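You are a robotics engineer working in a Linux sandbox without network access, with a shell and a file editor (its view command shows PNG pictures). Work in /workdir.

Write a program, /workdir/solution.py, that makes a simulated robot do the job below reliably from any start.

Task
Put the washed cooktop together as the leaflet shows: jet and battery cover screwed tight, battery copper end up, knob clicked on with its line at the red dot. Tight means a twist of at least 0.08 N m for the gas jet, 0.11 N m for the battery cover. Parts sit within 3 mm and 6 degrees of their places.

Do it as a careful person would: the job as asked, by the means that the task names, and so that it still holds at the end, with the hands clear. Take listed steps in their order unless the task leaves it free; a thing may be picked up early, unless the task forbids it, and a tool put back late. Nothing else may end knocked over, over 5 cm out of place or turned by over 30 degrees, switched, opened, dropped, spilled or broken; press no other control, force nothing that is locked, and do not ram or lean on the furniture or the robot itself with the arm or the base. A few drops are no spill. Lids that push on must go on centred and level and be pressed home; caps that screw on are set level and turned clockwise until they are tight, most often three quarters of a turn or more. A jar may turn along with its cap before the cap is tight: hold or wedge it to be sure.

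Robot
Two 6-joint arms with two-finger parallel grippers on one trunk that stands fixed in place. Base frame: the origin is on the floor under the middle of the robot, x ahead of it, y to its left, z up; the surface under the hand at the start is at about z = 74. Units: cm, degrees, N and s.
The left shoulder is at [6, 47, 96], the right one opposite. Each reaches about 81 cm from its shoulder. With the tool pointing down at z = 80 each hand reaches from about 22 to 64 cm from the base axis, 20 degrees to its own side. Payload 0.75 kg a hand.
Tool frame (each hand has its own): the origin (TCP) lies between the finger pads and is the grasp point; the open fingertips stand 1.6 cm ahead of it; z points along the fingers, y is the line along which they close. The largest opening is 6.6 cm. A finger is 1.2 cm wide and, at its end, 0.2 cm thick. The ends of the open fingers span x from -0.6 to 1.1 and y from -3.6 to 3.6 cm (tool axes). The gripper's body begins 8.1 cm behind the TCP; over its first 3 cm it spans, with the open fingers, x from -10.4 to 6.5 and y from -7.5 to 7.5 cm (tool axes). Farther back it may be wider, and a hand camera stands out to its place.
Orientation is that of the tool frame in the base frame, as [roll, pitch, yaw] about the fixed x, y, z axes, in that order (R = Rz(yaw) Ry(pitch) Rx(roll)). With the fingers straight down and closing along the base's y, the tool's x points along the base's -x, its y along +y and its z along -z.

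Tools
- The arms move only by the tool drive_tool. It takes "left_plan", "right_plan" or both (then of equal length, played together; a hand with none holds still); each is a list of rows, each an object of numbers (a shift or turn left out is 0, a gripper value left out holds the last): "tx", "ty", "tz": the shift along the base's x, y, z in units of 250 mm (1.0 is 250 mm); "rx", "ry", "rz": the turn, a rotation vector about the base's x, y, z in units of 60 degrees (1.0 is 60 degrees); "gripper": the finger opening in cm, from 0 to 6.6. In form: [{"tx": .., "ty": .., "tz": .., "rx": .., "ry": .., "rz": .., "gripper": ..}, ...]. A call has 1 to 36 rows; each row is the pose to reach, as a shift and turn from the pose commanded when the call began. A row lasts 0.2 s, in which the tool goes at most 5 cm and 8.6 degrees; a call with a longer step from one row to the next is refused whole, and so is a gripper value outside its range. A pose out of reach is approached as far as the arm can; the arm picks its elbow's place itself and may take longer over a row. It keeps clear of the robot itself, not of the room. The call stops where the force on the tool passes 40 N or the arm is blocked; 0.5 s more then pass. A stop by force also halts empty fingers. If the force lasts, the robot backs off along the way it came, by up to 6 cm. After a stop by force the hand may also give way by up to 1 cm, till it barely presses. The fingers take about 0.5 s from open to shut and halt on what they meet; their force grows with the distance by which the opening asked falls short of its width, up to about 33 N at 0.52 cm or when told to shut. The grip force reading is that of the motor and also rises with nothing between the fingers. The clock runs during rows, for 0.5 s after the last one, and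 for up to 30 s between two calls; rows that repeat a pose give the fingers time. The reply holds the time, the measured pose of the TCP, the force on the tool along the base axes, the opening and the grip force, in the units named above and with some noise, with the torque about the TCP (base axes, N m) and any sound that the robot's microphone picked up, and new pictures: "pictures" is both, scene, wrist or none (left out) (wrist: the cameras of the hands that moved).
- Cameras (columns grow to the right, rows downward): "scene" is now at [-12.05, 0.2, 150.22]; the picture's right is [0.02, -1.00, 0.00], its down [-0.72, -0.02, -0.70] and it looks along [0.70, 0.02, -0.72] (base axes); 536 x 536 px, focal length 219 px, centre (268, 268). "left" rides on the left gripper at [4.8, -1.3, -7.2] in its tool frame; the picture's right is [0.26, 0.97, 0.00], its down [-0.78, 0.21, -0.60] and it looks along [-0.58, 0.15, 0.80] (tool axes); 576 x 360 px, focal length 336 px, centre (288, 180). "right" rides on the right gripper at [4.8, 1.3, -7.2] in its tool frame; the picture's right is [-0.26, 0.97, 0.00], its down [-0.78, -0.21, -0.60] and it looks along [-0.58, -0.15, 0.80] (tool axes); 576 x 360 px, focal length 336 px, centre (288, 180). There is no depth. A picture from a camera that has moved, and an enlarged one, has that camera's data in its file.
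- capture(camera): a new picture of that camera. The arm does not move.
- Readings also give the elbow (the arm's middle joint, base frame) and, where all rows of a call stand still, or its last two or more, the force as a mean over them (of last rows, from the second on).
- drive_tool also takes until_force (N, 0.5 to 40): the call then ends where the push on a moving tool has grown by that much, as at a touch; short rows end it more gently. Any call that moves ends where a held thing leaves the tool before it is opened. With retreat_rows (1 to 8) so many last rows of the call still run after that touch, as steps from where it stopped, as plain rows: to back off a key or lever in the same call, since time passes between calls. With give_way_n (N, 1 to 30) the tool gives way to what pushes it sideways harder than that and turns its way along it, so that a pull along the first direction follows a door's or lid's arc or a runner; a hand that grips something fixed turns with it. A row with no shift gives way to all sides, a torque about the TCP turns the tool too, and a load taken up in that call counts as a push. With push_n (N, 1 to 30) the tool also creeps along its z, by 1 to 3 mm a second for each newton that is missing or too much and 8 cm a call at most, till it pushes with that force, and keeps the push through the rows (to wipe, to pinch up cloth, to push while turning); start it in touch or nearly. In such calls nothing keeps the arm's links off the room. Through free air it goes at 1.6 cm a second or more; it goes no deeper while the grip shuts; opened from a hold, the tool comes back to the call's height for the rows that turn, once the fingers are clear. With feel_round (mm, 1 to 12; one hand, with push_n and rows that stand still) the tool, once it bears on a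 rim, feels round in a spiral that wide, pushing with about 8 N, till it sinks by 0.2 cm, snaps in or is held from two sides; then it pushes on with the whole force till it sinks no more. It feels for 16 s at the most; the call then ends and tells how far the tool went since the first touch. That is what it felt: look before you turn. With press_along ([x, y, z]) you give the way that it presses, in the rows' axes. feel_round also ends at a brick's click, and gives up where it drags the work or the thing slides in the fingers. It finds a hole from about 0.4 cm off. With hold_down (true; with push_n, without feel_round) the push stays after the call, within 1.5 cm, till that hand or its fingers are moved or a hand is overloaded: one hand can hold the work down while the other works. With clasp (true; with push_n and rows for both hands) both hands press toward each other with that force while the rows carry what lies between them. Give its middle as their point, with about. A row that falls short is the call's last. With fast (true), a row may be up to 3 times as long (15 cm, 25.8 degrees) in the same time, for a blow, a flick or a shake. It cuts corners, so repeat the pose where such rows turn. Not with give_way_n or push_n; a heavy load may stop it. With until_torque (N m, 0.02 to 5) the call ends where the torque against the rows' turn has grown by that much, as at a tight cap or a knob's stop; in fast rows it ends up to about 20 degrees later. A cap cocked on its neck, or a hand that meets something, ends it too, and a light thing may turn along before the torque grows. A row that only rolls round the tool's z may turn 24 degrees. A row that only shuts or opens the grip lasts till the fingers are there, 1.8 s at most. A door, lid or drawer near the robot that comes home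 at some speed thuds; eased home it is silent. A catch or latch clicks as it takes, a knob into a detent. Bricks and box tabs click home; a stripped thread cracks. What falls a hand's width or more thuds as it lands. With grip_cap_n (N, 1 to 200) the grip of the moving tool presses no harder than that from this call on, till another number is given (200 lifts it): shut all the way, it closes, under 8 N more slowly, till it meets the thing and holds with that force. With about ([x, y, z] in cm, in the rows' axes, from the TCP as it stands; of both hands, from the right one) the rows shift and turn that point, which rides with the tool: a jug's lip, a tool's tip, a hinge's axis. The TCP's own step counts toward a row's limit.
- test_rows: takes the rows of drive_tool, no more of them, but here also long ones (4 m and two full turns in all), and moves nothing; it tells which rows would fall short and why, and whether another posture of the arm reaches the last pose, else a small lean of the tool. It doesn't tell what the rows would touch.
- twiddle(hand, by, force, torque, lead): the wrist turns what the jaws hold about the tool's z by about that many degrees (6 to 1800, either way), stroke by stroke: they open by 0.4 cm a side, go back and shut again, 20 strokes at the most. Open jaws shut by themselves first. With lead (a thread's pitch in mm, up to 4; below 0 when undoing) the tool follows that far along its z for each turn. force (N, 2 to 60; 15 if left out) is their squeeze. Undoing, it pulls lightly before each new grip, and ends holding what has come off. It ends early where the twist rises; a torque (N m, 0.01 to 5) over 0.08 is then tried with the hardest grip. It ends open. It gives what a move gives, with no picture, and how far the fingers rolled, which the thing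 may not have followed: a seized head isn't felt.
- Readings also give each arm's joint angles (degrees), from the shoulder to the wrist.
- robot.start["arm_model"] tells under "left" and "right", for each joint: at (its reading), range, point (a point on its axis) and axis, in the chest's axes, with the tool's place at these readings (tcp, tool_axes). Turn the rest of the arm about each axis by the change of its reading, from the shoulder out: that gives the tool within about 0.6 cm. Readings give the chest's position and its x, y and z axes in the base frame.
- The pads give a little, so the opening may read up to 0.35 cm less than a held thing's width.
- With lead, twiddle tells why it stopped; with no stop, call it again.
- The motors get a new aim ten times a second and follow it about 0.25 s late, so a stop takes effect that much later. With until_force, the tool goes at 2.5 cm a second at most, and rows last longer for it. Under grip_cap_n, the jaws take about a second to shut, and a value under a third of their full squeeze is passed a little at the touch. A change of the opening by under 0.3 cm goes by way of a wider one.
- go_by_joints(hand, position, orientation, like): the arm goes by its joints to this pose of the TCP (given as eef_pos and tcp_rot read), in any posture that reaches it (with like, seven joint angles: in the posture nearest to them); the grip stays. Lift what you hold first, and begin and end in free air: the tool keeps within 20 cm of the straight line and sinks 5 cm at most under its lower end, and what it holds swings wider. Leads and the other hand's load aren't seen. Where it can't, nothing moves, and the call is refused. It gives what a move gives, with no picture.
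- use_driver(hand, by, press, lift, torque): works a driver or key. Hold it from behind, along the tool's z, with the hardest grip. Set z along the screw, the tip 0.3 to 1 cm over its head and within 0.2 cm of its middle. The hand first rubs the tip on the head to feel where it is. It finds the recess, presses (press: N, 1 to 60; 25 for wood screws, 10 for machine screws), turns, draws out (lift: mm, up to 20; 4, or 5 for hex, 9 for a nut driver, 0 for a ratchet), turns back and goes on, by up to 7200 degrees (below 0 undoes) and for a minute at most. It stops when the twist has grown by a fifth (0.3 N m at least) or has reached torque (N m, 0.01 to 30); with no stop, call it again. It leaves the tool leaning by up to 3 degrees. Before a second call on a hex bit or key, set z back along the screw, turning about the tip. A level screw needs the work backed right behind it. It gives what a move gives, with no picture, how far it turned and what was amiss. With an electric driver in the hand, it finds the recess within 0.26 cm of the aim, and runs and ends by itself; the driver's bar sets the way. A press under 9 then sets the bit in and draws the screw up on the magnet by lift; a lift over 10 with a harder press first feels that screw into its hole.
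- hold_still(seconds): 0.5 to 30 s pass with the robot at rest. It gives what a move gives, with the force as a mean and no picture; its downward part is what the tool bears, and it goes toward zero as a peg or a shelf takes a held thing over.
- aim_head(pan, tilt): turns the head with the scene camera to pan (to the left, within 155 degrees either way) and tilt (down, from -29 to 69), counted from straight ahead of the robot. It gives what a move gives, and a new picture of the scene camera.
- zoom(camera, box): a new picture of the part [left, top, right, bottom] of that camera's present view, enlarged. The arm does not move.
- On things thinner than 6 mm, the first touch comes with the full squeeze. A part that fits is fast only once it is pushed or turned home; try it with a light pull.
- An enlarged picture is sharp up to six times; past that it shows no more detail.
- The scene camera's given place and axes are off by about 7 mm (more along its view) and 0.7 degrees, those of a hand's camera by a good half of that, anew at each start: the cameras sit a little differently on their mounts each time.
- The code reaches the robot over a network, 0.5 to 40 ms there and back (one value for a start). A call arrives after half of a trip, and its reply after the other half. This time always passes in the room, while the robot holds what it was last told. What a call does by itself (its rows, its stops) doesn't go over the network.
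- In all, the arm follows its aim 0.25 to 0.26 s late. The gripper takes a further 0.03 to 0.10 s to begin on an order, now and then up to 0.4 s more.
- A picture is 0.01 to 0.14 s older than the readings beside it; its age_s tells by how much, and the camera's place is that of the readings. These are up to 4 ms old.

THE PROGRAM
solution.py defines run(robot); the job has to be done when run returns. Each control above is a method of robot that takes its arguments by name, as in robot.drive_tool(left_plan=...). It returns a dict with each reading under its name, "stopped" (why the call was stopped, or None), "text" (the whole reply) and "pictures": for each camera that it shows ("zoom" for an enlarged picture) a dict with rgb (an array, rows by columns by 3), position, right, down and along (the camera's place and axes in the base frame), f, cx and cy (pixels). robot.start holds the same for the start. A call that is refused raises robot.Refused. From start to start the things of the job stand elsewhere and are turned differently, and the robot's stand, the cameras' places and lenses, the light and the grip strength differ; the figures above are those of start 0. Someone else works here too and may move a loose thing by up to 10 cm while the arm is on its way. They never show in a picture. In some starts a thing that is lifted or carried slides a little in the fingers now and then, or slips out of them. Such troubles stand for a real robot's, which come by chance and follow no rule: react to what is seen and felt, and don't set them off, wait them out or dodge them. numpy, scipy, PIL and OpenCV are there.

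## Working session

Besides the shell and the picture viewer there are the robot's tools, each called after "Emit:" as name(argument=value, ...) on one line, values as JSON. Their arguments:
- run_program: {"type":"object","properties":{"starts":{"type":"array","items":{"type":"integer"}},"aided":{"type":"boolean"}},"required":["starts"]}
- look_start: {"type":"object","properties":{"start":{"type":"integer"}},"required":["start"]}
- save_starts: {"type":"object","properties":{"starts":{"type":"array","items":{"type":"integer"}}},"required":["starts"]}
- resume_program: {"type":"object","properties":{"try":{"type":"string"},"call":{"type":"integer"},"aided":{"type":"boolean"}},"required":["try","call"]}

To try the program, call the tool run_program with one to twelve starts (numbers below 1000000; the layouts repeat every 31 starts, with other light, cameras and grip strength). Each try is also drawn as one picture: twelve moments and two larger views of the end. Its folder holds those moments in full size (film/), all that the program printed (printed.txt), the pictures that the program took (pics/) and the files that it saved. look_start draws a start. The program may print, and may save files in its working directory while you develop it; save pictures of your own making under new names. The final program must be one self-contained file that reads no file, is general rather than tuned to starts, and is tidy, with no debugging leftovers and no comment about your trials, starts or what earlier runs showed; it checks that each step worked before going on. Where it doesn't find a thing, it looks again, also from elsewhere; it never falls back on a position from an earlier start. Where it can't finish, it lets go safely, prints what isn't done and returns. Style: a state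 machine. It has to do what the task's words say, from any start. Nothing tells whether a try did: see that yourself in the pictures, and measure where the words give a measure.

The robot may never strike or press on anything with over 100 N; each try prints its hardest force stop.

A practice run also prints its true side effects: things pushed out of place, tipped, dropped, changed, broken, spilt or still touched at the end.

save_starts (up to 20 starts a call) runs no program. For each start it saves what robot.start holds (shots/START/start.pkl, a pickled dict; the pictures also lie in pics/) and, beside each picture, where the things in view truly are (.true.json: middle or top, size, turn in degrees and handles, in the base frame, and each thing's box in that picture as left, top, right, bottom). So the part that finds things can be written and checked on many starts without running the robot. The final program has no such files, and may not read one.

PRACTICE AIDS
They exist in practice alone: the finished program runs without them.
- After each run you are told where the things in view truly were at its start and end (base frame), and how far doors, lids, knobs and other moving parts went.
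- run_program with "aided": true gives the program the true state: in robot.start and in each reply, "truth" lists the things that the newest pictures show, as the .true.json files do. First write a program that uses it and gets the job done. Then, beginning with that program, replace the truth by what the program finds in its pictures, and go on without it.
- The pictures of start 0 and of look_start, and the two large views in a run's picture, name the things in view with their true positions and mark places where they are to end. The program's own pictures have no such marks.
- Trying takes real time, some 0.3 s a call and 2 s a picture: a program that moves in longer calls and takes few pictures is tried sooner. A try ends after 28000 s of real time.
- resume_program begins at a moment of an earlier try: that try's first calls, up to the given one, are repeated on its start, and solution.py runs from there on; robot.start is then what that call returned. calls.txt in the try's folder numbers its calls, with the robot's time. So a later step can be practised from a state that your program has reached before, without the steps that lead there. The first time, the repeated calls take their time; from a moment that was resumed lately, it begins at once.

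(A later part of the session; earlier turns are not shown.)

```bash
cd /workdir && cat src/f_calib.py src/g_scene.py
```

```text
# ---------------------------------------------------------------- calibration

# How far an arm's joint zeros, camera mount and footing are expected to be off.
ARM_ERRORS = np.array([2.5] * 6 + [0.4] * 3 + [0.35] * 3 + [0.1, 0.1, 0.3, 0.3, 0.3, 0.1])
# Views of the cooktop that tell those errors apart: azimuth, lean, roll, distance.
CALIBRATION_VIEWS = [(0, 10, 0, 26), (0, 10, 50, 20), (-45, 45, 50, 36), (45, 45, 50, 36),
                     (45, 45, 100, 27), (45, 30, -50, 27), (0, 10, -100, 20), (0, 45, -100, 36),
                     (-45, 45, -100, 27)]


def viewpoint(arm, target, azimuth, lean, roll, distance):
    """The tool pose that has a target in view just beyond the fingertips.

    The azimuth counts from the way from the shoulder to the target, positive towards the middle.
    """
    T = leaning(heading(target - arm.chain.shoulder) - arm.outward * azimuth, lean)
    T = T @ turn(2, -arm.outward * roll)
    camera = T @ arm.mount
    return pose(at=target - apply(camera, distance * unit(np.array([0, -0.3, 1])))) @ T


@dataclass
class Sighting:
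    """The cooktop as a hand camera saw it from one posture."""
    arm: Arm
    q: np.ndarray
    seen: np.ndarray
    weights: np.ndarray


def calibrate(arms, sightings, cooktop):
    """Sets the arms' errors that fit the sightings; returns the cooktop's pose and the misfits."""

    def unpack(x):
        for arm, errors in zip(arms, x[3:].reshape(len(arms), -1)):
            arm.set_errors(errors)
        return displaced(cooktop, np.array([x[0], x[1], 0, 0, 0, x[2]]))

    def misfits(x):
        T = unpack(x)
        return np.array([s.weights @ difference(s.arm.tool_at(s.q) @ s.arm.mount @ s.seen, T)
                         for s in sightings])

    spread = np.r_[3.0, 3.0, 3.0, np.tile(ARM_ERRORS, len(arms))]
    x = least_squares(lambda x: np.r_[misfits(x).ravel(), x / spread], np.zeros(len(spread)),
                      loss="soft_l1", f_scale=2.0, x_scale=spread, max_nfev=30).x
    return unpack(x), norm(misfits(x))


# ---------------------------------------------------------------- what stands on the table

ON_A_LEVEL = np.array([2, 2, 0.01, 0.01, 0.01, 10])    # how far a thing that stands flat may be off
LYING_LOOSE = np.array([1, 1, 0.15, 5, 5, 15])         # and one that may lean on something
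PROPPED = np.array([0.6, 0.6, 0.6, 10, 10, 10])        # and one that may lie on something
JUST_SEEN = np.array([0.12, 0.12, 0.05, 1, 1, 1.5])     # and one that was measured a moment ago
CLEAR, LIKELY, FAINT = 0.56, 0.42, 0.33     # scores that tell a part: sought, expected, just seen


def resting(shape, rest, place):
    """The shape in one of its rests, with its middle over a place, at every heading that matters."""
    alike = shape.round and abs(rest[2, 2]) > 0.99
    middle = apply(rest, shape.centre)
    rest = shift(-middle[0], -middle[1]) @ rest
    return [Thing(shape, pose(at=place) @ turn(2, angle) @ rest)
            for angle in ([0] if alike else range(0, 360, 30 if shape is CAP else 15))]


def patches(view, shape, others):
    """How well each pixel goes with a shape's colours, and where other things could account for it."""
    colours = set(shape.colours) & set(COLOURS[:4]) or {"white"}
    alike = [thing for thing in others if thing.shape not in (COOKTOP, TRAY, RACK_TRAY, TABLE, WALL)]
    if "dark" in colours:
        trims = {COOKTOP: COOKTOP_TRIM, RACK_TRAY: RACK}
        alike += [Thing(trims[thing.shape], thing.pose) for thing in others if thing.shape in trims]
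    return sum(view.colour_maps[COLOURS.index(colour)] for colour in colours), view.covered(alike)


class Cloud:
    """For each cell of a box, how well several views agree that a part of some shape is there."""

    def __init__(self, views, shape, others, low, high, cell):
        self.shape, self.low, self.cell = shape, np.array(low), cell
        axes = [np.arange(*ends, cell) for ends in zip(low, high)]
        self.points = np.stack(np.meshgrid(*axes, indexing="ij"), -1).reshape(-1, 3)
        total, count = np.log(0.4), 0.7
        for view in views:
            patch, taken = patches(view, shape, others)
            pixels = view.project(self.points)
            telling = view.shows(self.points) & ~view.read(taken, pixels)
            total, count = total + telling * np.log(view.read(patch, pixels) + 0.05), count + telling
        values = np.exp(total / count) * (count > 1)
        bright = np.flatnonzero(values > 0.15)
        values[bright] *= gaps_to(others, self.points[bright], 0.1) > -0.1
        self.values = values.reshape([len(axis) for axis in axes])

    def guesses(self, count):
        """Poses of the part, unlike each other, in which it lies best within the cloud."""
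        shape, chance = self.shape, np.random.default_rng(0)
        field = np.pad(gaussian_filter(self.values, 0.8) - 0.6 * gaussian_filter(self.values, 4), 1)
        probes = chance.permutation(shape.probes)[:48]
        weights = field[1:-1, 1:-1, 1:-1].ravel().clip(1e-4) ** 2
        turns = Rotation.from_quat(chance.normal(size=(30000, 4)))
        places = self.points[chance.choice(len(weights), len(turns), p=weights / weights.sum())]
        places += turns.apply(shape.centre - chance.choice(probes, len(turns)))
        for scatter in (12, 8, 5, 3, 0):
            axes = turns.as_matrix()
            cells = (places[:, None] + (probes - shape.centre) @ axes.transpose(0, 2, 1) - self.low) / self.cell
            cells = np.clip(cells + 1.5, 0, np.array(field.shape) - 1).astype(int)
            order = np.argsort(-field[tuple(cells.T)].mean(0))[:3000]
            marks = np.c_[places / shape.radius, axes[..., 2], axes[..., 0] * (not shape.round)]
            best = []
            while len(order) and len(best) < count:
                best.append(order[0])
                order = order[norm(marks[order] - marks[order[0]]) > 0.4]
            if not scatter:
                return [Thing(shape, pose(axes[k], places[k]) @ shift(*-shape.centre)) for k in best]
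            best = np.repeat(best, 100)
            jolts = chance.normal(size=(len(best), 6)) * np.radians(scatter)
            turns = Rotation.from_rotvec(jolts[:, 3:]) * turns[best]
            places = places[best] + jolts[:, :3] * shape.radius / 2


def find_on_level(view, shape, place, reach, yaws, others=()):
    """Looks for a large thing that stands somewhere round a place, by its edges alone."""
    step = 3 * view.pixel_size(place[:3, 3])
    shifts = corners(steps(reach[0], step), steps(reach[1], step), [0])
    best = (0, place)
    for yaw in yaws:
        T = place @ turn(2, yaw)
        scores = edge_scores(view, Thing(shape, T), others, shifts, 100)
        if scores.max() > best[0]:
            best = (scores.max(), pose(at=shifts[scores.argmax()]) @ T)
    return refine(Thing(shape, best[1]), [view], others, ON_A_LEVEL, reaches=(8, 6, 4, 3, 2))


class Scene:
    """The things on the table, as far as they are known."""

    def __init__(self, cooktop):
        self.cooktop = Thing(COOKTOP, cooktop)
        self.trays = []
        self.furniture = [Thing(TABLE, shift(z=TABLE_TOP)), Thing(TRUNK, np.eye(4))]
        self.loose, self.fitted = [], []
        self.mistaken = []      # the latest sightings that a closer look did not bear out
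        self.backdrop = []      # the head's first views, each with the things that were there then

    @property
    def things(self):
        foot = Thing(COOKTOP_FOOT, self.cooktop.pose)
        return [self.cooktop, foot, *self.trays, *self.furniture, *self.loose, *self.fitted]

    def without(self, part):
        return [thing for thing in self.things if thing is not part]

    def place_of(self, step):
        return self.cooktop.pose @ step.place

    def rise_for(self, part):
        """How far a part has to go straight up to be free of what is round it."""
        return 4.0 if part.shape in (SUPPORT, BATTERY) else 2.5

    def floor(self, point):
        """The height of the level that a thing at this point stands on."""
        x, y, _ = apply(inverse(self.cooktop.pose), point)
        if -18.5 < x < 11.5 and abs(y) < 12.5:
            return self.cooktop.pose[2, 3]
        for tray in self.trays:
            x, y, _ = apply(inverse(tray.pose), point)
            if abs(x) < 16 and abs(y) < 15.5:
                return TABLE_TOP + TRAY_FLOOR
        return TABLE_TOP

    def free_spots(self, shape, side):
        """Level places on one side of the cooktop with room for a part, the roomiest first."""
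        grid = apply(self.cooktop.pose, corners(np.arange(-16, 9, 2), side * np.arange(20, 54, 2), [0]))
        grid[:, 2] = [self.floor(point) for point in grid]
        ring = np.c_[np.cos(np.arange(12) * np.pi / 6), np.sin(np.arange(12) * np.pi / 6), np.zeros(12)]
        things = [thing for thing in self.things if thing.shape is not TABLE]
        for margin in (5, 3, 1):
            around = np.concatenate([ring * radius for radius in np.arange(0.5, shape.radius + margin)])
            free = [spot for spot in grid if gaps_to(things, spot + around + 0.8 * UP, 1).min() > 0.6]
            yield from sorted(free, key=lambda spot: norm(spot[:2] - (42, 30 * side)))[:1]

    def spots(self, view, shape):
        """The strength and the place of the patches of a shape's colour that nothing accounts for."""
        patch, taken = patches(view, shape, self.things)
        points = view.on_level(np.stack(np.meshgrid(*map(np.arange, view.size)), -1), TABLE_TOP)
        x, y, _ = np.moveaxis(apply(inverse(self.cooktop.pose), points), -1, 0)
        usual = 0
        for old, things in self.backdrop:
            was, known = patches(old, shape, things)
            was = cv2.dilate((was * ~known).astype(np.float32), np.ones((3, 3), np.uint8))
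            usual = np.maximum(usual, old.read(was, old.project(points)) * old.shows(points, 0))
        patch = (patch - 0.85 * usual).clip(0) * ~taken * ((x > -23.5) & (x < 40) & (np.abs(y) < 62))
        size = shape.radius / view.pixel_size(view.on_level(view.size / 2, TABLE_TOP))
        density = cv2.GaussianBlur(patch.astype(np.float32), (0, 0), min(size / 2, 30))
        spots = []
        while len(spots) < 8 and density.max() > 0.06:
            _, strength, _, pixel = cv2.minMaxLoc(density)
            cv2.circle(density, pixel, int(1.2 * size) + 2, 0, -1)
            for level in (self.cooktop.pose[2, 3], TABLE_TOP + TRAY_FLOOR):
                point = view.on_level(pixel, level + min(shape.centre[2], 2.5))
                if abs(self.floor(point) - level) < 1:
                    spots.append((strength, np.r_[point[:2], self.floor(point)]))
        return spots

    def search(self, view, shape):
        """The best match for an upright part of this shape in a view, and its likeness."""
        others, best = self.things, (None, 0.0)
        rests = [rest for rest in shape.rests if tilt(rest) < 40]
        reach = (0.8 * shape.radius + 0.3,) * 2 + (0,)
        for _, place in self.spots(view, shape):
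            near = [thing for thing in others
                    if thing.shape.radius > 10 or norm(thing.centre - place) < 25]
            guesses = [guess for rest in rests for guess in resting(shape, rest, place)]
            thing, score = snap([view], guesses, near, reach, ON_A_LEVEL)
            if score > best[1] and self.has_room_for(thing, self.mistaken):
                best = (thing, score)
        return best

    def has_room_for(self, part, barred=(), overlap=0.6):
        taken = self.loose + self.fitted + [thing for thing in barred if thing.shape is part.shape]
        gaps = gaps_to(taken, part.probes, 1)
        clear = gaps.min() > -0.3 and np.mean(gaps < 0.15) < 0.25
        return clear and gaps_to(self.things, part.probes, 1).min() > -overlap

    def hunt(self, views, shape, others, place):
        """The best match for a part that lies in any position round a place, and its likeness."""
        reach = 1.5 * shape.radius + 1
        low, high = np.maximum(place - reach, (-np.inf, -np.inf, TABLE_TOP)), place + reach
        views = [view for view in views if view.shows(place, -40)] or views
        cloud = Cloud(views, shape, others, low, high, shape.radius / 10)
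        rough, _ = snap(views, cloud.guesses(40), others, (0.1, 0.1, 0.1), PROPPED)
        return confirm(views, rough, others, (0.2, 0.2, 0.2), PROPPED)

    def look_closer(self, views, part):
        """A part as close views show it, and how well; it may lie otherwise than was thought."""
        shape, others, matches = part.shape, self.without(part), []
        floor = np.r_[part.centre[:2], self.floor(part.centre)]

        def consider(guess, reach, unusual=False):
            thing, score = confirm(views, guess, others, (reach, reach, 0), LYING_LOOSE)
            sunk_or_afloat = max(abs(gaps_to(others, thing.probes, 1).min()) - 0.25, 0)
            doubt = 0.3 * sunk_or_afloat + 0.04 * (unusual or tilt(thing.pose) > 40)
            matches.append((thing, score - doubt))
            matches.sort(key=lambda match: -match[1])

        consider(part, 1.0)
        for rest in shape.rests:
            if matches[0][1] < CLEAR or shape in (CAP, KNOB) and tilt(rest) < 40:
                guesses = resting(shape, rest, floor)
                consider(snap(views, guesses, others, (1, 1, 0), LYING_LOOSE)[0], 0.6)
        if matches[0][1] < CLEAR:
            consider(self.hunt(views, shape, others, part.centre)[0], 0.2, unusual=True)
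        return matches[0]

    def find_cooktop(self, view, others=()):
        """Follows the cooktop, with what is fitted to it; tells whether it has been moved."""
        old = self.cooktop.pose
        fit = find_on_level(view, COOKTOP, old, (11, 11), steps(9, 3), [*self.fitted, *others])
        moved = fit.agreement > 0.6 and norm(difference(fit.pose, old) / (1, 1, 1, 4, 4, 4)) > 0.15
        if moved:
            self.cooktop = self.cooktop.at(fit.pose)
            self.fitted = [part.at(fit.pose @ inverse(old) @ part.pose) for part in self.fitted]
        return moved

    def find_furniture(self, wide, left, right):
        """Finds the trays, the leaflet and the wall in the head's views."""
        on_table = shift(z=-PLATE_HEIGHT) @ self.cooktop.pose
        self.trays, self.furniture = [], self.furniture[:2]
        for view, shape, y in ((left, TRAY, 31), (right, RACK_TRAY, -31)):
            fit = find_on_level(view, shape, on_table @ shift(-4, y), (12, 10), steps(15, 2.5), self.things)
            self.trays += [Thing(shape, fit.pose)] if fit.agreement > 0.4 else []
        fit = find_on_level(wide, LEAFLET, on_table @ shift(24), (14, 14), steps(24, 2), self.things)
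        self.furniture += [Thing(LEAFLET, fit.pose)] if fit.agreement > 0.6 else []
        fit = find_on_level(wide, TABLE_EDGE, on_table @ shift(15, -66), (0, 12), steps(9, 1), self.things)
        self.furniture += [Thing(WALL, fit.pose @ shift(y=3))] if fit.agreement > 0.4 else []

    @property
    def racked(self):
        """The pan supports as they would stand in their rack."""
        racks = [tray.pose for tray in self.trays if tray.shape is RACK_TRAY]
        return [Thing(SUPPORT, rack @ slot) for rack, slot in product(racks, RACK_SLOTS)]

    def find_expected(self, views, guesses):
        """Adds those of some guessed parts that the views bear out."""
        for guess in guesses:
            others = self.things + [other for other in guesses if norm(other.centre - guess.centre) > 2]
            if self.has_room_for(guess, self.mistaken, 1.0):
                part, score = max((snap([view], [guess], others, (0.4, 0.4, 0), (.3, .3, .01, 1, 1, 2), step=0.3)
                                   for view in views), key=lambda match: match[1])
                self.loose += [part] if score > CLEAR - 0.1 else []

    def find_parts(self, views, wanted):
        """Adds what the views show of the wanted shapes, standing upright, the clearest first."""

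        def search(shape):
            return max((self.search(view, shape) for view in views),
                       key=lambda match: match[1], default=(None, 0))

        wanted = list(wanted)
        for shapes in ([GUARD], set(wanted) - {GUARD}):
            matches = {shape: search(shape) for shape in shapes if shape in wanted}
            while matches:
                shape = max(matches, key=lambda shape: matches[shape][1])
                part, score = matches.pop(shape)
                if score < CLEAR:
                    break
                if self.has_room_for(part):
                    self.loose.append(part)
                    wanted.remove(shape)
                if shape in wanted:
                    matches[shape] = search(shape)
```

```bash
cd /workdir && cat src/h_plan.py
```

```text
# ---------------------------------------------------------------- room to move

class Space:
    """The things that an arm has to keep clear of."""

    def __init__(self, things):
        self.things = things
        self.centres = np.array([thing.centre for thing in things])
        self.radii = np.array([thing.shape.radius for thing in things])

    def gap(self, body, far):
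        """How far a body is from the nearest thing, up to `far`."""
        apart = norm(self.centres - body.centre) - self.radii - body.shape.radius
        near = [thing for thing, gap in zip(self.things, apart) if gap < far]
        if not near:
            return far
        points = np.concatenate([thing.probes for thing in near])
        return min(gaps_to(near, body.probes, far).min(), gaps_to([body], points, far).min())

    def room(self, arm, q, opening, most=3.0):
        """The least gap round an arm, as a multiple of what each of its pieces needs."""
        bodies = arm.fingers(arm.tool_at(q), opening) + arm.body(q)
        for body, need in zip(bodies, (0.12, 0.4, 0.6, 0.8)):
            most = min(most, self.gap(body, most * need) / need)
            if most < 1:
                break
        return most

    def passage(self, arm, postures, opening, load):
        """The least gap along a way, as a share of what is wanted so far from its ends."""
        fine = [postures[0]]
        for a, b in zip(postures, postures[1:]):
            fine += list(np.linspace(a, b, int(norm((b - a) * JOINT_SWEEP) / 2.5) + 2)[1:])
        gone = np.cumsum(norm(np.diff(fine, axis=0) * JOINT_SWEEP))
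        least = 1.0
        for q, wanted in zip(fine[1:], np.minimum(0.3 * np.minimum(gone, gone[-1] - gone), 2.5)):
            if wanted > 0.3 and least > 0:
                T = arm.tool_at(q)
                bodies = arm.fingers(T, opening) + arm.body(q)[:2]
                bodies += [load.at(T @ load.pose)] if load else []
                least = min(least, *[self.gap(body, wanted) / wanted for body in bodies])
        return least

    def route(self, arm, goal, opening, load=None):
        """Postures that lead an arm to a goal, over or round the things."""
        start, best = arm.q, (0.35, None)
        lifts = [np.array([0, -up, bend, 0, 0, 0]) for up, bend in
                 ((0, 0), (6, 2), (12, 5), (20, 10), (8, -3), (30, 25))]
        ways = [[start + a, goal + b] for a, b in product(lifts, lifts)]
        ways.sort(key=lambda way: norm(way[0] - start) + norm(way[1] - goal))
        ways += [[start + a, arm.parked, goal + b] for a, b in product(lifts[:4], lifts[:4])]
        for way in ways:
            way = [np.clip(q, JOINT_LOW, JOINT_HIGH) for q in way] + [goal]
            share = self.passage(arm, [start] + way, opening, load)
            if share > best[0]:
                best = (share, way)
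            if share > 0.95:
                break
        if best[1] is None:
            raise Trouble(f"no free way for the {arm.side} arm")
        return best[1]


# ---------------------------------------------------------------- ways to hold a part

PAD_MIDDLE = 0.25       # along the tool's x
BACK_OFF = 3.5          # how far from a part the open hand starts to close in
ACROSS = turn(2, 90)


@dataclass(eq=False)
class Pinch:
    """A place where a part can be gripped."""
    frame: np.ndarray       # on the part; the fingers close along its y
    width: float
    ahead: float            # how far ahead of the TCP that place is to lie
    cost: float = 0.0
    skew: int = 0           # how far askew the part may stand; the closing fingers turn it straight


PINCHES = {
    JET: [Pinch(shift(z=1.25), 1.72, 0.95)],
    GUARD: [Pinch(shift(y=6.93, z=1.1) @ turn(0, -14), 0.2, 1.0)],
    CUP: [Pinch(shift(z=2.75), 5.8, 0.6)],
    RING: [Pinch(shift(z=1.05), 5.8, 1.1)],
    CROWN: [Pinch(shift(z=2.6), 3.4, 1.15), Pinch(shift(z=1.8), 3.4, 0.8, 1)],
    CAP: [Pinch(shift(z=1.2), 3.8, 1.05)],
    SUPPORT: [Pinch(shift(0, 0, 5.0), 1.0, 0.4), Pinch(shift(0.2, 0, 7.3), 1.0, 0.3, 0.1),
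              Pinch(shift(2.2, 0, 7.6), 1.0, 0.5, 0.5), Pinch(shift(4.2, 0, 7.9), 1.0, 0.8, 1.5),
              Pinch(shift(z=4.2) @ ACROSS, 1.56, 0.9, 0.3), Pinch(shift(z=3.1) @ ACROSS, 1.56, 0.8, 0.2),
              Pinch(shift(z=1.5), 1.0, 0.6, 0.5)],
    BATTERY: [Pinch(shift(z=4.4), 1.4, 0.9), Pinch(shift(z=2.8), 1.4, 1.2, 1),
              Pinch(shift(z=0.8), 1.4, 1.2, 1)],
    KNOB: [Pinch(shift(z=2.3), 1.15, 0.95, skew=15), Pinch(shift(z=2.35), 1.15, 1.1, 0.7, skew=60),
           *[Pinch(shift(x, 0, 2.35), 1.15, 1.1, 1.2, skew=30) for x in (-1, 1)],
           Pinch(shift(z=2.1) @ ACROSS, 3.9, 0.6, 0.8), Pinch(shift(z=0.4), 4.2, 1.1, 1.5)],
    COVER: [Pinch(shift(z=1.7), 2.96, 0.7)],
}


@dataclass(eq=False)
class Hold:
    shape: Shape
    pinch: Pinch
    tool: np.ndarray        # in the part's frame

    @property
    def opening(self):
        return min(self.pinch.width + 1.1 + self.pinch.skew / 24, WIDEST)

    def spins(self, picking=False):
        """The turns about the part's own axis that leave this the same hold."""
        if self.shape.round:
            return range(0, 360, 10)
        return steps(self.pinch.skew * picking, 15)


@lru_cache(maxsize=None)
def holds_on(shape):
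    """The holds in which the hand touches a part at the pinch alone."""
    part, holds = Space([Thing(shape, np.eye(4))]), []
    flips = [0] if shape.round and shape is not GUARD else [0, 180]
    for pinch, lean, flip in product(PINCHES[shape], range(-180, 180, 6), flips):
        tool = pinch.frame @ leaning(0, lean) @ turn(2, flip) @ shift(-PAD_MIDDLE, 0, -pinch.ahead)
        bodies = finger_shape(pinch.width + 0.5), knuckle_shape(pinch.width), palm_shape(0)
        if all(part.gap(Thing(body, tool), 1) > need for body, need in zip(bodies, (0.1, 0.3, 0.5))):
            holds.append(Hold(shape, pinch, tool))
    return holds


@dataclass
class Berth:
    """How an arm meets a part that stands somewhere."""
    arm: Arm
    hold: Hold
    spin: float
    tool: np.ndarray
    cost: float
    away: np.ndarray = None     # the way by which the open hand comes and goes
    stroke: float = 0.0         # how far the arm can turn the part clockwise from here

    @property
    def gripping(self):
        width = self.hold.pinch.width
        return max(width - 0.55, 0.12) < self.arm.opening < width + 0.4


def strain(arm, T):
    """How awkward a tool pose is for an arm; infinite where it is out of reach."""
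    if T[2, 2] > 0.3:
        return np.inf
    q = arm.joints_for(T)
    spare = np.minimum(q - JOINT_LOW, JOINT_HIGH - q)
    if spare.min() < 0.4:
        return np.inf
    twisted = (q[3] / 150) ** 2 + (q[5] / 250) ** 2
    stretched = 0.8 * ramp(q[2], 90, 35) ** 2
    cramped = (ramp(spare, 22, 0) ** 2 + ramp(spare, 2.5, 0)).sum()
    tried = sum(0.7 * ramp(norm(T[:3, :3] - other[:3, :3]).sum(), 1.2, 0)
                for other in arm.shunned if norm(T[:3, 3] - other[:3, 3]) < 8)
    return cramped + stretched + twisted + tried + 0.6 * (1 + T[2, 2])


def berths(arm, hold, place, rise, picking=False):
    """The berths in reach for a hold on a part that also rises from its place, the easiest first."""
    found = []
    for spin in hold.spins(picking):
        T = place @ turn(2, spin) @ hold.tool
        cost = strain(arm, T)
        if cost < np.inf:
            cost = max(cost, strain(arm, shift(z=rise) @ T))
            cost += abs(spin) / 30 * (not hold.shape.round) + hold.pinch.cost / 2
            found.append(Berth(arm, hold, spin, T, cost))
    return sorted([berth for berth in found if berth.cost < np.inf], key=lambda berth: berth.cost)


def cleared(berth, space, rise):
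    """The berth with its way out and the cost of its tightness, or None if it lacks room."""
    arm, opening, T = berth.arm, berth.hold.opening, berth.tool
    there = space.room(arm, arm.joints_for(T), opening)
    if there < 1:
        return None
    there = min(there, space.room(arm, arm.joints_for(shift(z=rise) @ T), opening))
    room, best = 0.7, None
    for away in (-T[:3, 2], unit(UP - T[:3, 2]), UP):
        way = [arm.joints_for(pose(at=away * out) @ T) for out in (1.0, 2.2, BACK_OFF)]
        if allowed(way[-1]) and there > room + 0.3:
            along = min(there, *[space.room(arm, q, opening) for q in way])
            if along > room + 0.3:
                room, best = along, away
    return None if best is None else replace(berth, cost=berth.cost + 0.5 * (3 - room), away=best)


def best_berth(candidates, space, rise):
    best = None
    for berth in candidates:
        if best and berth.cost >= best.cost:
            break
        berth = cleared(berth, space, rise)
        if berth and (not best or berth.cost < best.cost):
            best = berth
    return best


def screwing_berth(candidates, space, rise):
    """The berth from which a part is best turned clockwise, in long strokes."""
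    free, strokes = {}, []
    for berth in candidates:
        q = berth.arm.joints_for(berth.tool)
        if berth.cost < 2.8 and space.room(berth.arm, q, berth.hold.opening, 1.5) >= 1.5:
            free[berth.spin] = (berth, q)
    for spin, (berth, last) in free.items():
        cost = berth.cost
        for stroke in range(10, 130, 10):
            further, q = free.get((spin - stroke) % 360, (None, last))
            if further is None or np.abs(q - last).max() > 40:
                break
            cost, last = max(cost, further.cost), q
            strokes.append(replace(berth, cost=cost + 80 / stroke, stroke=stroke))
    strokes = sorted([berth for berth in strokes if berth.stroke >= 30], key=lambda berth: berth.cost)
    return best_berth(strokes[:12], space, rise)


# ---------------------------------------------------------------- plans

MEETING_POINT = np.array([40.0, 0.0, 100.0])
HAND_OVER, PUT_DOWN = 1.5, 3.0      # what a change of hold costs


@dataclass
class Meeting:
    """Two hands on one part in the air."""
    giving: Berth
    taking: Berth
    cost: float


def hand_bodies(berth, T, outs):
    opening = berth.hold.opening
    shapes = finger_shape(opening), knuckle_shape(opening), berth.arm.palm
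    return [Thing(shape, T @ shift(z=-out)) for out in outs for shape in shapes]


def meeting(giver, taker, spin, space):
    """Where the arms of two berths can have their holds on one part, or None."""
    a, b = giver.hold.tool, turn(2, spin) @ taker.hold.tool
    giving = Space(hand_bodies(giver, a, [0]))
    needs = (0.35, 1.0, 1.5) * 2
    if any(giving.gap(body, 1.5) < need for body, need in zip(hand_bodies(taker, b, (0, 1.5)), needs)):
        return None
    facing = Rotation.align_vectors([[0, taker.arm.outward, 0]], [a[:3, 2] - b[:3, 2]])[0].as_matrix()
    middle = pose(at=-(a[:3, 3] + b[:3, 3]) / 2)
    places = [pose(at=MEETING_POINT) @ turn(1, angle) @ pose(facing) @ middle for angle in range(0, 360, 15)]
    costs = [strain(giver.arm, place @ a) + strain(taker.arm, place @ b) for place in places]
    if min(costs) == np.inf:
        return None
    place = places[np.argmin(costs)]
    pair = [replace(berth, tool=place @ T, away=-(place @ T)[:3, 2]) for berth, T in ((giver, a), (taker, b))]
    postures = [berth.arm.joints_for(berth.tool) for berth in pair]
    for berth, q, other in zip(pair, postures, (1, 0)):
        around = Space(space.things + pair[other].arm.body(postures[other])[1:])
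        if around.room(berth.arm, q, berth.hold.opening) < 2.9:
            return None
    return Meeting(*pair, min(costs) / 2)


def varied(found):
    """The cheapest berths, thinned so that no two have nearly the same hold."""
    kept = []
    for berth in sorted(filter(None, found), key=lambda berth: berth.cost):
        if not any(other.arm is berth.arm and other.hold.pinch is berth.hold.pinch
                   and norm(difference(other.hold.tool, berth.hold.tool)[3:]) < 15 for other in kept):
            kept.append(berth)
    return kept[:40]


class Planner:
    """Finds the holds that take a part from where it is to the place of a step."""

    def __init__(self, rig, scene, step):
        self.rig, self.scene, self.step = rig, scene, step
        self.space = Space([thing for thing in scene.things
                            if thing not in scene.loose or thing.shape is not step.shape])
        self.picking = lru_cache(maxsize=None)(self.picking)

    def placing(self, arm, hold):
        step = self.step
        rise = step.hover - step.let_go
        candidates = berths(arm, hold, self.scene.place_of(step) @ shift(z=step.let_go), rise)
        return (screwing_berth if step.fastening == "screw" else best_berth)(candidates, self.space, rise)

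    def picking(self, arm, hold, part):
        rise, space = self.scene.rise_for(part), Space([part, *self.scene.without(part)])
        return best_berth(berths(arm, hold, part.pose, rise, picking=True), space, rise)

    @cached_property
    def endings(self):
        """All the ways to set the part in its place, the cheapest first."""
        found = [self.placing(arm, hold) for arm in self.rig.arms for hold in holds_on(self.step.shape)]
        if not any(found):
            raise Trouble(f"the place of the {self.step.name} is out of reach")
        return sorted(filter(None, found), key=lambda berth: berth.cost)

    def direct(self, part):
        """The cost and the berth of the best pick whose hold serves at the part's place too."""
        best = (np.inf, None)
        for ending in self.endings:
            pick = ending.cost < best[0] and self.picking(ending.arm, ending.hold, part)
            if pick and ending.cost + pick.cost < best[0]:
                best = (ending.cost + pick.cost, pick)
        return best

    def passing(self, givers):
        """The best meeting in which the other arm takes the part in a hold that has an ending."""
        pairs, best = [], None
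        for giver, taker in product(givers, varied(self.endings)):
            for spin in taker.hold.spins()[::3] if giver.arm is not taker.arm else []:
                a, b = giver.hold.tool, turn(2, spin) @ taker.hold.tool
                alike, close = a[:3, 2] @ b[:3, 2], ramp(norm(a[:3, 3] - b[:3, 3]), 4, 0)
                if alike < 0.6 - 0.6 * close:
                    pairs.append((giver.cost + taker.cost + alike / 2 + close, giver, taker, spin))
        for cost, giver, taker, spin in sorted(pairs, key=lambda pair: pair[0])[:600]:
            if best and cost + HAND_OVER > best.cost - 0.4:
                break
            met = meeting(giver, taker, spin, self.space)
            if met and (not best or cost + HAND_OVER + met.cost < best.cost):
                best = replace(met, cost=cost + HAND_OVER + met.cost)
        return best

    def putting_down(self, arm, hold, useful=True, taken=None):
        """A free place for a held part, and the berth there; if `useful`, one with a direct pick."""
        shape, best, space = hold.shape, (np.inf, None, None), Space(self.scene.without(taken))
        for spot, rest in product(self.scene.free_spots(shape, arm.outward), shape.rests):
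            for part in resting(shape, rest, spot)[::2]:
                berth = best_berth(berths(arm, hold, part.pose, 2.5), space, 2.5)
                if berth and berth.cost < best[0]:
                    cost = berth.cost + (self.direct(part)[0] if useful else 0)
                    best = (cost, part, berth) if cost < best[0] else best
            if best[1]:
                break
        return best

    def fetching(self, part):
        """The cost and the berth of the best pick, with a change of hold on the way if need be."""
        best = self.direct(part)
        if best[0] > self.endings[0].cost + HAND_OVER + 1.5:
            picks = varied(self.picking(arm, hold, part)
                           for arm in self.rig.arms for hold in holds_on(part.shape))
            met = self.passing(picks)
            if met and met.cost < best[0]:
                best = (met.cost, self.picking(met.giving.arm, met.giving.hold, part))
            for pick in picks[:6]:
                if best[0] > pick.cost + PUT_DOWN + 2:
                    cost = pick.cost + PUT_DOWN + self.putting_down(pick.arm, pick.hold, taken=part)[0]
                    best = (cost, pick) if cost < best[0] else best
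        return best
```

```bash
cd /workdir && sed -n 1,330p src/i_job.py
```

```text
# ---------------------------------------------------------------- looking from a hand

def vantage(arm, thing, others, views, distances):
    """A posture from which an arm sees a thing well, and from another side than some views do."""
    points, ranked = thing.probes[::len(thing.probes) // 40 + 1], []
    rays = [unit(thing.centre - view.eye) for view in views]
    for way in product((-60, -30, 0, 30, 60), (-25, -10, 5, 20, 35, 50), (0, -60, 60), distances):
        T = viewpoint(arm, thing.centre, *way)
        cost = strain(arm, T)
        if cost < np.inf:
            q, eye = arm.joints_for(T), (T @ arm.mount)[:3, 3]
            apart = min([norm(np.cross(ray, unit(thing.centre - eye))) for ray in rays], default=0)
            trip = norm((q - arm.q) * JOINT_SWEEP)
            steep = max(unit(eye - thing.centre)[2] - 0.5, 0) if views else 0
            ranked.append((0.2 * cost + way[3] / 90 + trip / 300 + steep - min(apart, 0.8), q, eye))
    fixed, moving, best = Space([thing, *others]), Space(arm.rig.other(arm).whole()), (np.inf, None)
    for cost, q, eye in sorted(ranked, key=lambda entry: entry[0]):
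        if cost < best[0]:
            cost += 1.5 * hidden(eye, points, others + moving.things).mean()
        if cost < best[0]:
            bodies = arm.fingers(arm.tool_at(q), WIDEST) + arm.body(q)[:2]
            if all(fixed.gap(body, 3) > 2.5 and moving.gap(body, 6) > 5.5 for body in bodies):
                best = (cost, q)
    return best[1]


def in_hand(views, part, tool, others):
    """A held part as the views show it, where it may have slid or swung between the fingers."""
    pinch = tool @ shift(PAD_MIDDLE, 0, 0.8)
    spread = (0.4, 0.15, 0.4, 4, 8, 3)
    found, score = confirm(views, part, others, (0.6, 0.2, 0.6), spread, pinch)
    if score < CLEAR:
        swung = [part.at(pinch @ turn(1, angle) @ inverse(pinch) @ part.pose) for angle in steps(48, 6)]
        second = snap(views, swung, others, (1.5, 0.25, 1.5), spread, pinch, 0.25)
        return second if second[1] > score + 0.04 else (found, score)
    return found, score


def misplacement(part, place):
    """How far a part is from a place: sideways, upwards, and by what angle."""
    place = uprighted(part.pose, place) if part.shape.round else place
    error = difference(part.pose, place)
    return norm(error[:2]), error[2], norm(error[3:])


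# ---------------------------------------------------------------- the job

PATIENCE = 9        # how many troubles one step may have


class Screwing:
    """How far a part has been screwed on, and what the hand has felt in doing so."""

    def __init__(self, step):
        self.step, self.turns = step, 0.0
        self.stops = 0                          # strokes that the twist has stopped since it ran free
        self.running, self.bearing = [], []     # torques read before and after the thread's end

    @property
    def early(self):
        """Whether so much thread is left that a stop is likely to come from the arm's friction."""
        return self.turns < 0.85 * self.step.turns

    @property
    def limit(self):
        """The torque at which the next stroke is to stop; it sinks while the fingers slip sooner."""
        margin = max(1.85 - 0.2 * len(self.bearing), 1.25)
        return margin * self.step.twist + 0.03 * self.stops * self.early

    def note(self, angle, torque, stopped):
        self.turns += angle / 360
        if stopped:
            self.stops += 1
        elif self.early:
            self.stops = 0
            self.running.append(torque)
        elif self.turns > self.step.turns:
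            self.bearing.append(torque)

    @property
    def tight(self):
        """Whether the twist stops the hand again and again, or is high while the fingers slip."""
        if self.stops >= (4 if self.early else 2):
            return True
        if len(self.bearing) < 4 or not self.running:
            return False
        return np.mean(self.bearing[-4:]) - np.median(self.running) > 1.25 * self.step.twist

    @property
    def over(self):
        return self.tight or self.turns > self.step.turns + 3


class State(Enum):
    CALIBRATE = auto()
    SURVEY = auto()
    CHOOSE = auto()
    PICK = auto()
    CARRY = auto()
    HAND_OVER = auto()
    PUT_DOWN = auto()
    ALIGN = auto()
    INSERT = auto()
    CLICK = auto()
    START_THREAD = auto()
    TIGHTEN = auto()
    CHECK = auto()
    RECOVER = auto()
    FINISH = auto()


class Job:
    """The state machine. Each state is the method of its name, and returns the next state."""

    def __init__(self, robot):
        self.rig = Rig(robot)
        picture = robot.start["pictures"]["scene"]
        self.head, self.head_steel = given_place(picture), None
        self.head_lens = {key: picture[key] for key in ("f", "cx", "cy")}
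        self.scene, self.planner, self.meeting = None, None, None
        self.todo = list(STEPS)
        self.part = None        # the part of the present step, where it stands
        self.berth = None       # the arm, hold and pose of the grasp in progress
        self.load = None        # the held part, in the tool's frame
        self.seated = False     # whether the part is on its seat, so that it is not to be lifted
        self.clicked = False
        self.screwing = None
        self.troubles = 0

    def run(self):
        state = State.CALIBRATE
        while state:
            try:
                state = getattr(self, state.name.lower())()
            except Trouble as trouble:
                print(f"{state.name.lower()}: {trouble}")
                self.troubles += 1
                state = State.RECOVER if self.troubles < PATIENCE + 4 else None
        if self.todo:
            print("Not done:", ", ".join(step.name for step in self.todo))

    @property
    def step(self):
        return self.todo[0]

    @property
    def arm(self):
        return self.berth.arm

    @property
    def free_arm(self):
        return self.rig.other(self.arm)

    @property
    def held(self):
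        return self.load.at(self.arm.tool @ self.load.pose)

    def goal(self, height):
        """The pose that the held part is to have at a height over its place."""
        place = self.scene.place_of(self.step) @ shift(z=height)
        return uprighted(self.held.pose, place) if self.step.shape.round else place

    # ------------------------------------------------------------ moving

    def go(self, arm, q, opening=None):
        carrying = self.load and arm is self.arm
        things = self.scene.things + self.rig.other(arm).whole()
        if not carrying and (self.load or self.seated):
            things.append(self.held if self.load else self.part)
        width = max(arm.opening, opening or 0)
        arm.travel(Space(things).route(arm, q, width, self.load if carrying else None), opening)

    def park(self, *arms):
        for arm in arms:
            if not arm.is_parked:
                self.go(arm, arm.parked)

    def approach(self, berth):
        """Brings the open hand to where it begins to close in."""
        arm, back = berth.arm, pose(at=berth.away * BACK_OFF) @ berth.tool
        self.go(arm, arm.joints_for(back), berth.hold.opening)
        arm.settle(back, within=0.2)

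    def close_in(self, berth):
        """Takes the open hand the rest of the way and shuts it; if that fails, it backs off."""
        arm = berth.arm
        try:
            arm.settle(pose(at=berth.away * (BACK_OFF - 0.3)) @ berth.tool, within=0.2)
            if arm.advance(berth.tool, away=berth.away) > 0.3:
                raise Trouble(f"the fingers meet something on their way to the {self.step.name}")
            arm.settle(berth.tool, within=0.12)
            self.grasp(berth)
        except Trouble:
            self.back_off(berth)
            raise

    def grasp(self, berth):
        berth.arm.grip(0)
        if not berth.gripping:
            raise Trouble(f"the fingers did not get the {self.step.name}")

    def back_off(self, berth):
        arm = berth.arm
        arm.follow([arm.q])
        arm.grip(berth.hold.opening)
        arm.slide(pose(at=berth.away * (BACK_OFF + 0.5)) @ arm.tool)

    def release(self):
        """Opens the hand and backs away; the part stays where it is."""
        self.part, self.load = self.held, None
        self.back_off(self.berth)

    def stroke(self):
        """Turns the held part clockwise, opens and comes back. The first stroke also presses."""
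        arm, first = self.arm, self.screwing.turns == 0
        if first:
            arm.advance(self.goal(-0.5), self.load.pose)
        else:
            arm.relax()
        start, axis = arm.tool, self.held.pose[:3, 3]
        stopped = arm.swing(axis, -self.berth.stroke, pushing=first, until_torque=self.screwing.limit)
        angle = difference(start, arm.tool)[5]
        self.screwing.note(angle, arm.reading("ft_torque")[2], stopped and "torque" in stopped)
        arm.follow([arm.q])
        arm.grip(self.berth.hold.opening)
        arm.swing(axis, angle)
        if stopped and "torque" not in stopped:
            raise Trouble(f"the {arm.side} arm was stopped: {stopped}")

    def on_thread(self, berth):
        """A screwing berth at the part that is on its thread, wherever the cooktop now stands."""
        place = self.scene.place_of(self.step) @ shift(z=self.step.let_go / 2)
        return replace(berth, tool=place @ turn(2, berth.spin) @ berth.hold.tool)

    # ------------------------------------------------------------ looking

    def head_view(self, target, radius):
        return self.rig.look("scene", self.head_lens, lambda: self.head, self.head_steel, target, radius)

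    def follow_cooktop(self, *others):
        if self.scene.find_cooktop(self.head_view(self.scene.cooktop.centre, 26), others):
            self.planner = Planner(self.rig, self.scene, self.step)

    def watch(self, arm, thing, views, radius):
        """Adds a view of a thing by a free hand, which goes to where it sees well, if it can."""
        q = vantage(arm, thing, self.scene.without(thing), views, (19, 25, 31) if radius else (32, 38))
        if q is not None:
            self.go(arm, q, WIDEST)
            views.append(arm.look(thing.centre, radius))

    def arm_near(self, point):
        """The arm on the side of a point; the other one makes way."""
        arm = self.rig.left if point[1] > 0 else self.rig.right
        self.park(self.rig.other(arm))
        return arm

    def wide_looks(self, arm, place, count, head_view):
        """Views of all that is round a place, from other sides than the head's."""
        views = [head_view]
        for _ in range(count):
            self.watch(arm, Thing(GUARD, pose(at=place + 2 * UP)), views, None)
        return views[1:]

    def inspect(self, guess):
        """A loose part that the scene does not list, as a hand sees it from near, and how well."""
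        arm, views = self.arm_near(guess.centre), []
        self.scene.loose.append(guess)
        for _ in range(2):
            self.watch(arm, guess, views, guess.shape.radius + 3)
        self.scene.loose.remove(guess)
        return self.scene.look_closer(views or [self.head_view(guess.centre, 12)], guess)

    def track_down(self, views, count):
        """Looks for missing parts, in any position, at the strongest patches in the head's views."""
        scene = self.scene
        for shape in self.missing():
            spots = [spot for view in views for spot in scene.spots(view, shape)]
            spots.sort(key=lambda spot: -spot[0])
            for _ in range(min(count, len(spots))):
                place = spots[0][1]
                looks = self.wide_looks(self.arm_near(place), place, 2, views[0])
                part, score = scene.hunt(views + looks, shape, scene.things, place + UP)
                if score > FAINT - 0.1:
                    part, score = self.inspect(part)
                if score > LIKELY and scene.has_room_for(part):
                    scene.loose.append(part)
                    break
                spots = [spot for spot in spots if norm(spot[1] - place) > 4] + spots[:1]

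    def second_looks(self, part, count):
        """Views of a part by both hands, set right by the cooktop; the free one moves `count` times."""
        radius, views, tools, arm = part.shape.radius + 3, [self.arm.look()], [], self.free_arm
        for _ in range(count or int(arm.is_parked)):
            self.watch(arm, part, views, radius)
            tools += [self.arm.tool] * (len(views) - 1 - len(tools))
        if tools:
            views[0] = self.arm.look()
        else:
            views.append(arm.look(part.centre, radius))
        for view in views:
            register(view, self.scene.cooktop, self.scene.fitted + [part], part.centre)
        for view, tool in zip(views[1:], tools if self.load else []):
            view.carry(self.arm.tool @ inverse(tool))
        return views

    def measure_load(self, views):
        """Learns from some views how the part sits in the hand."""
        part, score = in_hand(views, self.held, self.arm.tool, self.scene.things)
        if score < FAINT or not self.berth.gripping:
            raise Trouble(f"the {self.step.name} is not to be seen in the hand")
        place = uprighted(self.held.pose, part.pose) if part.shape.round else part.pose
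        self.load = part.at(inverse(self.arm.tool) @ place)
        self.berth = replace(self.berth, hold=replace(self.berth.hold, tool=inverse(self.load.pose)))

    def measure_seat(self, looks):
        """How far the part that was let go is from its place: sideways, upwards and by what angle."""
        left, place = self.part, self.scene.place_of(self.step)
        place = uprighted(left.pose, place) if left.shape.round else place
        part, score = snap(self.second_looks(left, looks), [left, left.at(place)], self.scene.things,
                           (0.3, 0.3, 0.6), (0.3, 0.3, 0.4, 4, 4, 4), step=0.15)
        if score < FAINT:
            return np.inf, np.inf, np.inf
        self.part = part
        return misplacement(part, place)

    def missing(self):
        shapes = [step.shape for step in self.todo]
        for part in self.scene.loose:
```

```bash
cd /workdir && sed -n 331,600p src/i_job.py
```

```text
            if part.shape in shapes:
                shapes.remove(part.shape)
        return shapes

    # ------------------------------------------------------------ states

    def calibrate(self):
        """Finds the cooktop, and learns each arm's errors by looking at it from many postures."""
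        for arm in self.rig.arms:
            arm.travel([arm.parked])
        view = self.head_view(np.array([48, -2, 81]), 26)
        fit = find_on_level(view, COOKTOP, shift(50, 0, TABLE_TOP + PLATE_HEIGHT), (16, 14), steps(9, 3))
        self.scene, sightings = Scene(fit.pose), []
        raised = np.array([0, -7, 0, 0, 0, 0])
        for arm in self.rig.arms:
            colours = []
            for way in CALIBRATION_VIEWS:
                q = arm.joints_for(viewpoint(arm, apply(self.scene.cooktop.pose, [-6, 0, 0]), *way))
                if not allowed(q):
                    continue
                arm.travel([arm.q + raised, q + raised, q])
                seen = arm.look()
                found = line_up(seen, self.scene.cooktop, 10 if len(colours) < 3 else 5, (3, 3, 3, 5, 5, 5))
                if found.agreement > 0.6:
                    weights = np.linalg.cholesky(found.information + 1e-6 * np.eye(6)).T
                    sightings.append(Sighting(arm, arm.q, inverse(seen.place) @ found.pose, weights))
                    colours.append(plate_colour(seen, found.pose))
                    self.scene = Scene(calibrate(self.rig.arms, sightings, fit.pose)[0])
            arm.travel([arm.q + raised, arm.parked])
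            if len(colours) < 4:
                raise Trouble(f"the {arm.side} hand does not find the cooktop")
            arm.steel = np.median(colours, 0)
        found = line_up(view, self.scene.cooktop, 2.5, np.ones(6))
        self.head = self.scene.cooktop.pose @ inverse(found.pose) @ self.head
        self.head_steel = plate_colour(view, found.pose)
        return State.SURVEY

    def survey(self):
        """Finds all loose parts: with the head, then with the hands, then in any position."""
        scene = self.scene
        self.park(*self.rig.arms)
        wide, *views = [self.head_view(apply(scene.cooktop.pose, (x, y, -6)), radius) for x, y, radius in
                        ((5, 0, 70), (-4, 34, 28), (-7, -35, 24), (14, -34, 24), (0, 0, 26))]
        known, scene.loose = scene.loose, []
        scene.find_cooktop(views[3])
        scene.find_furniture(wide, *views[:2])
        scene.find_expected(views, known + scene.racked)
        scene.find_parts(views, self.missing())
        if scene.backdrop:
            self.track_down(views, 2)
        for (x, y), arm in product(((-6, 24), (-6, 42), (12, 42), (12, 24)), self.rig.arms[::-1]):
            if self.missing():
                place = apply(scene.cooktop.pose, (x, y * arm.outward, -PLATE_HEIGHT))
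                scene.find_parts(self.wide_looks(arm, place, 1, wide), self.missing())
        self.track_down(views, 4)
        if not scene.backdrop and not self.missing():
            scene.backdrop = [(view, scene.things) for view in views]
        return State.CHOOSE

    def choose(self):
        """Takes the part for the next step that is easiest to fetch, and looks at it closely."""
        if not self.todo:
            return State.FINISH
        scene = self.scene
        parts = [part for part in scene.loose if part.shape is self.step.shape]
        if not parts:
            raise Trouble(f"the {self.step.name} is not to be seen")
        self.planner = Planner(self.rig, scene, self.step)
        part = min(parts, key=lambda part: self.planner.fetching(part)[0]) if parts[1:] else parts[0]
        scene.loose.remove(part)
        self.part, score = self.inspect(part)
        if score < LIKELY:
            scene.mistaken = scene.mistaken[-2:] + [part]
            raise Trouble(f"the {self.step.name} is not where it was")
        scene.loose.append(self.part)
        berth = self.planner.fetching(self.part)[1]
        if not berth:
            raise Trouble(f"there is no way to take hold of the {self.step.name}")
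        self.berth = berth
        return State.PICK

    def pick(self):
        """Looks whether the part is still there, takes it and lifts it."""
        part, arm = self.part, self.arm
        self.park(self.free_arm)
        self.approach(self.berth)
        seen, score = confirm([arm.look()], part, self.scene.without(part), (0.6, 0.6, 0), JUST_SEEN)
        if score < FAINT:
            raise Trouble(f"the {self.step.name} is not where it was")
        place = uprighted(part.pose, seen.pose) if part.shape.round else seen.pose
        self.close_in(replace(self.berth, tool=place @ inverse(part.pose) @ self.berth.tool))
        self.scene.loose.remove(part)
        self.load = Thing(part.shape, inverse(self.berth.hold.tool))
        arm.slide(shift(z=self.scene.rise_for(part) + 0.5) @ arm.tool, 0.5)
        return State.CARRY

    def carry(self):
        """Takes the held part to over its place, or to a change of hold."""
        self.follow_cooktop(self.held)
        placing = self.planner.placing(self.arm, self.berth.hold)
        if not placing or placing.cost > self.planner.endings[0].cost + HAND_OVER + 1.5:
            self.meeting = self.planner.passing([replace(self.berth, cost=0)])
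            if self.meeting and (not placing or self.meeting.cost < placing.cost):
                return State.HAND_OVER
        if not placing:
            return State.PUT_DOWN
        self.berth = placing
        self.park(self.free_arm)
        over = shift(z=self.step.hover - self.step.let_go) @ placing.tool
        self.go(self.arm, self.arm.joints_for(shift(z=1.8) @ over))
        self.arm.settle(shift(z=0.6) @ over, within=0.3)
        return State.ALIGN

    def hand_over(self):
        """Passes the held part to the other hand."""
        giving, taking = self.meeting.giving, self.meeting.taking
        self.park(taking.arm)
        self.go(giving.arm, giving.arm.joints_for(giving.tool))
        giving.arm.settle(giving.tool, within=0.3)
        self.measure_load(self.second_looks(self.held, 2))
        planned = taking.tool @ inverse(taking.hold.tool)
        for move in (self.approach, self.close_in):
            part = self.held
            place = uprighted(planned, part.pose) if part.shape.round else part.pose
            move(replace(taking, tool=place @ taking.hold.tool))
        giving.arm.grip(giving.hold.opening)
        self.berth, self.load = taking, Thing(part.shape, inverse(taking.hold.tool))
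        giving.arm.slide(giving.arm.tool @ shift(z=-6))
        return State.CARRY

    def put_down(self):
        """Sets the held part down in a free place, to take it anew or to leave it there."""
        _, part, berth = self.planner.putting_down(self.arm, self.berth.hold)
        if not part:
            _, part, berth = self.planner.putting_down(self.arm, self.berth.hold, useful=False)
        if not part:
            raise Trouble(f"there is no place to put the {self.step.name} down")
        self.berth, arm = berth, self.arm
        self.park(self.free_arm)
        self.go(arm, arm.joints_for(shift(z=3) @ berth.tool))
        if self.troubles < PATIENCE:
            self.measure_load([arm.look()])
        place = uprighted(self.held.pose, part.pose) if part.shape.round else part.pose
        arm.settle(shift(z=1.5) @ place, self.load.pose, 0.2)
        arm.advance(shift(z=-0.1) @ place, self.load.pose)
        self.release()
        self.scene.loose.append(self.part)
        return State.CHOOSE if self.troubles < PATIENCE else State.FINISH

    def align(self):
        """Measures where the held part is over its place, and sets it straight."""
        for looks in (2, 0, 0):
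            self.measure_load(self.second_looks(self.held, looks))
            aside, _, angle = misplacement(self.held, self.goal(0))
            q = self.arm.joints_for(self.goal(self.step.let_go) @ self.berth.hold.tool)
            if not allowed(q) or self.planner.space.room(self.arm, q, self.berth.hold.opening) < 0.4:
                raise Trouble(f"the {self.step.name} has shifted in the hand")
            self.arm.settle(self.goal(self.step.hover), self.load.pose, 0.08)
            if aside < 0.4 and angle < 3:
                break
        return State.INSERT

    def insert(self):
        """Lowers the held part on to its seat."""
        step, arm = self.step, self.arm
        self.rig.sounds.clear()
        mouth = step.entry - step.let_go
        if arm.advance(self.goal(step.let_go), self.load.pose, UP, mouth, step.slack) > step.slack:
            raise Trouble(f"the {step.name} does not go in")
        self.seated, self.clicked, self.screwing = True, False, Screwing(step)
        return {None: State.CHECK, "click": State.CLICK, "screw": State.START_THREAD}[step.fastening]

    def click(self):
        """Presses the part down till it is heard to snap on."""
        for _ in range(6):
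            if "snap" not in self.rig.sounds:
                self.arm.nudge(np.r_[-0.25 * UP, 0, 0, 0], self.load.pose, pushing=True)
        self.clicked = "snap" in self.rig.sounds
        return State.CHECK

    def start_thread(self):
        """Presses the part lightly on its thread and gives it a first turn."""
        self.park(self.free_arm)
        self.stroke()
        return State.CHECK

    def tighten(self):
        """Turns the part clockwise, stroke by stroke, till it is felt to be tight."""
        berth = self.berth = self.on_thread(self.planner.endings[0])
        self.park(self.free_arm)
        self.approach(berth)
        self.close_in(berth)
        self.load = Thing(self.step.shape, inverse(berth.hold.tool))
        self.stroke()
        while not self.screwing.over:
            self.follow_cooktop(self.held)
            self.arm.settle(self.on_thread(berth).tool, within=0.15)
            self.grasp(berth)
            self.stroke()
        if not self.screwing.tight:
            print(f"The {self.step.name} could not be felt to be tight.")
        return State.CHECK

    def check(self):
        """Lets go, and measures whether the part sits in its place."""
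        scene, step = self.scene, self.step
        if self.load:
            self.release()
        self.follow_cooktop(self.part)
        screw = step.fastening == "screw"
        started = screw and not self.screwing.over
        highest = step.let_go + 0.2 if started else 0.12 if screw else 0.2
        for looks in (0, 2):
            aside, above, angle = self.measure_seat(looks)
            sits = aside < 0.25 and above < highest and angle < 5
            if sits:
                break
        if sits and started:
            return State.TIGHTEN
        if sits and (self.clicked or step.fastening != "click"):
            scene.fitted.append(self.part)
            self.todo.pop(0)
            self.seated, self.troubles, scene.mistaken = False, 0, []
            for arm in self.rig.arms:
                arm.shunned.clear()
            return State.CHOOSE
        if screw and aside < 0.45 and above < step.let_go + 0.2:
            self.screwing, self.troubles = Screwing(step), self.troubles + 3
            return State.TIGHTEN if self.troubles < PATIENCE else State.FINISH
        self.seated = False
        scene.loose.append(self.part)
        raise Trouble(f"the {step.name} does not sit right")

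    def recover(self):
        """Goes on after a trouble, by where the part of the present step is."""
        giving_up = self.troubles >= PATIENCE
        for arm in self.rig.arms:
            arm.shunned.append(arm.tool)
        if self.seated and not giving_up:
            return State.CHECK
        if self.load and self.seated:
            self.release()
        if self.load and self.berth.gripping:
            self.arm.slide(shift(z=self.step.hover - self.step.let_go) @ self.arm.tool, 0.4)
            return State.PUT_DOWN if giving_up or self.troubles == 5 else State.CARRY
        self.load = None
        if giving_up:
            return State.FINISH
        return State.CALIBRATE if self.head_steel is None else State.SURVEY

    def finish(self):
        """Takes both hands clear."""
        self.park(*self.rig.arms)


def run(robot):
    Job(robot).run()
```

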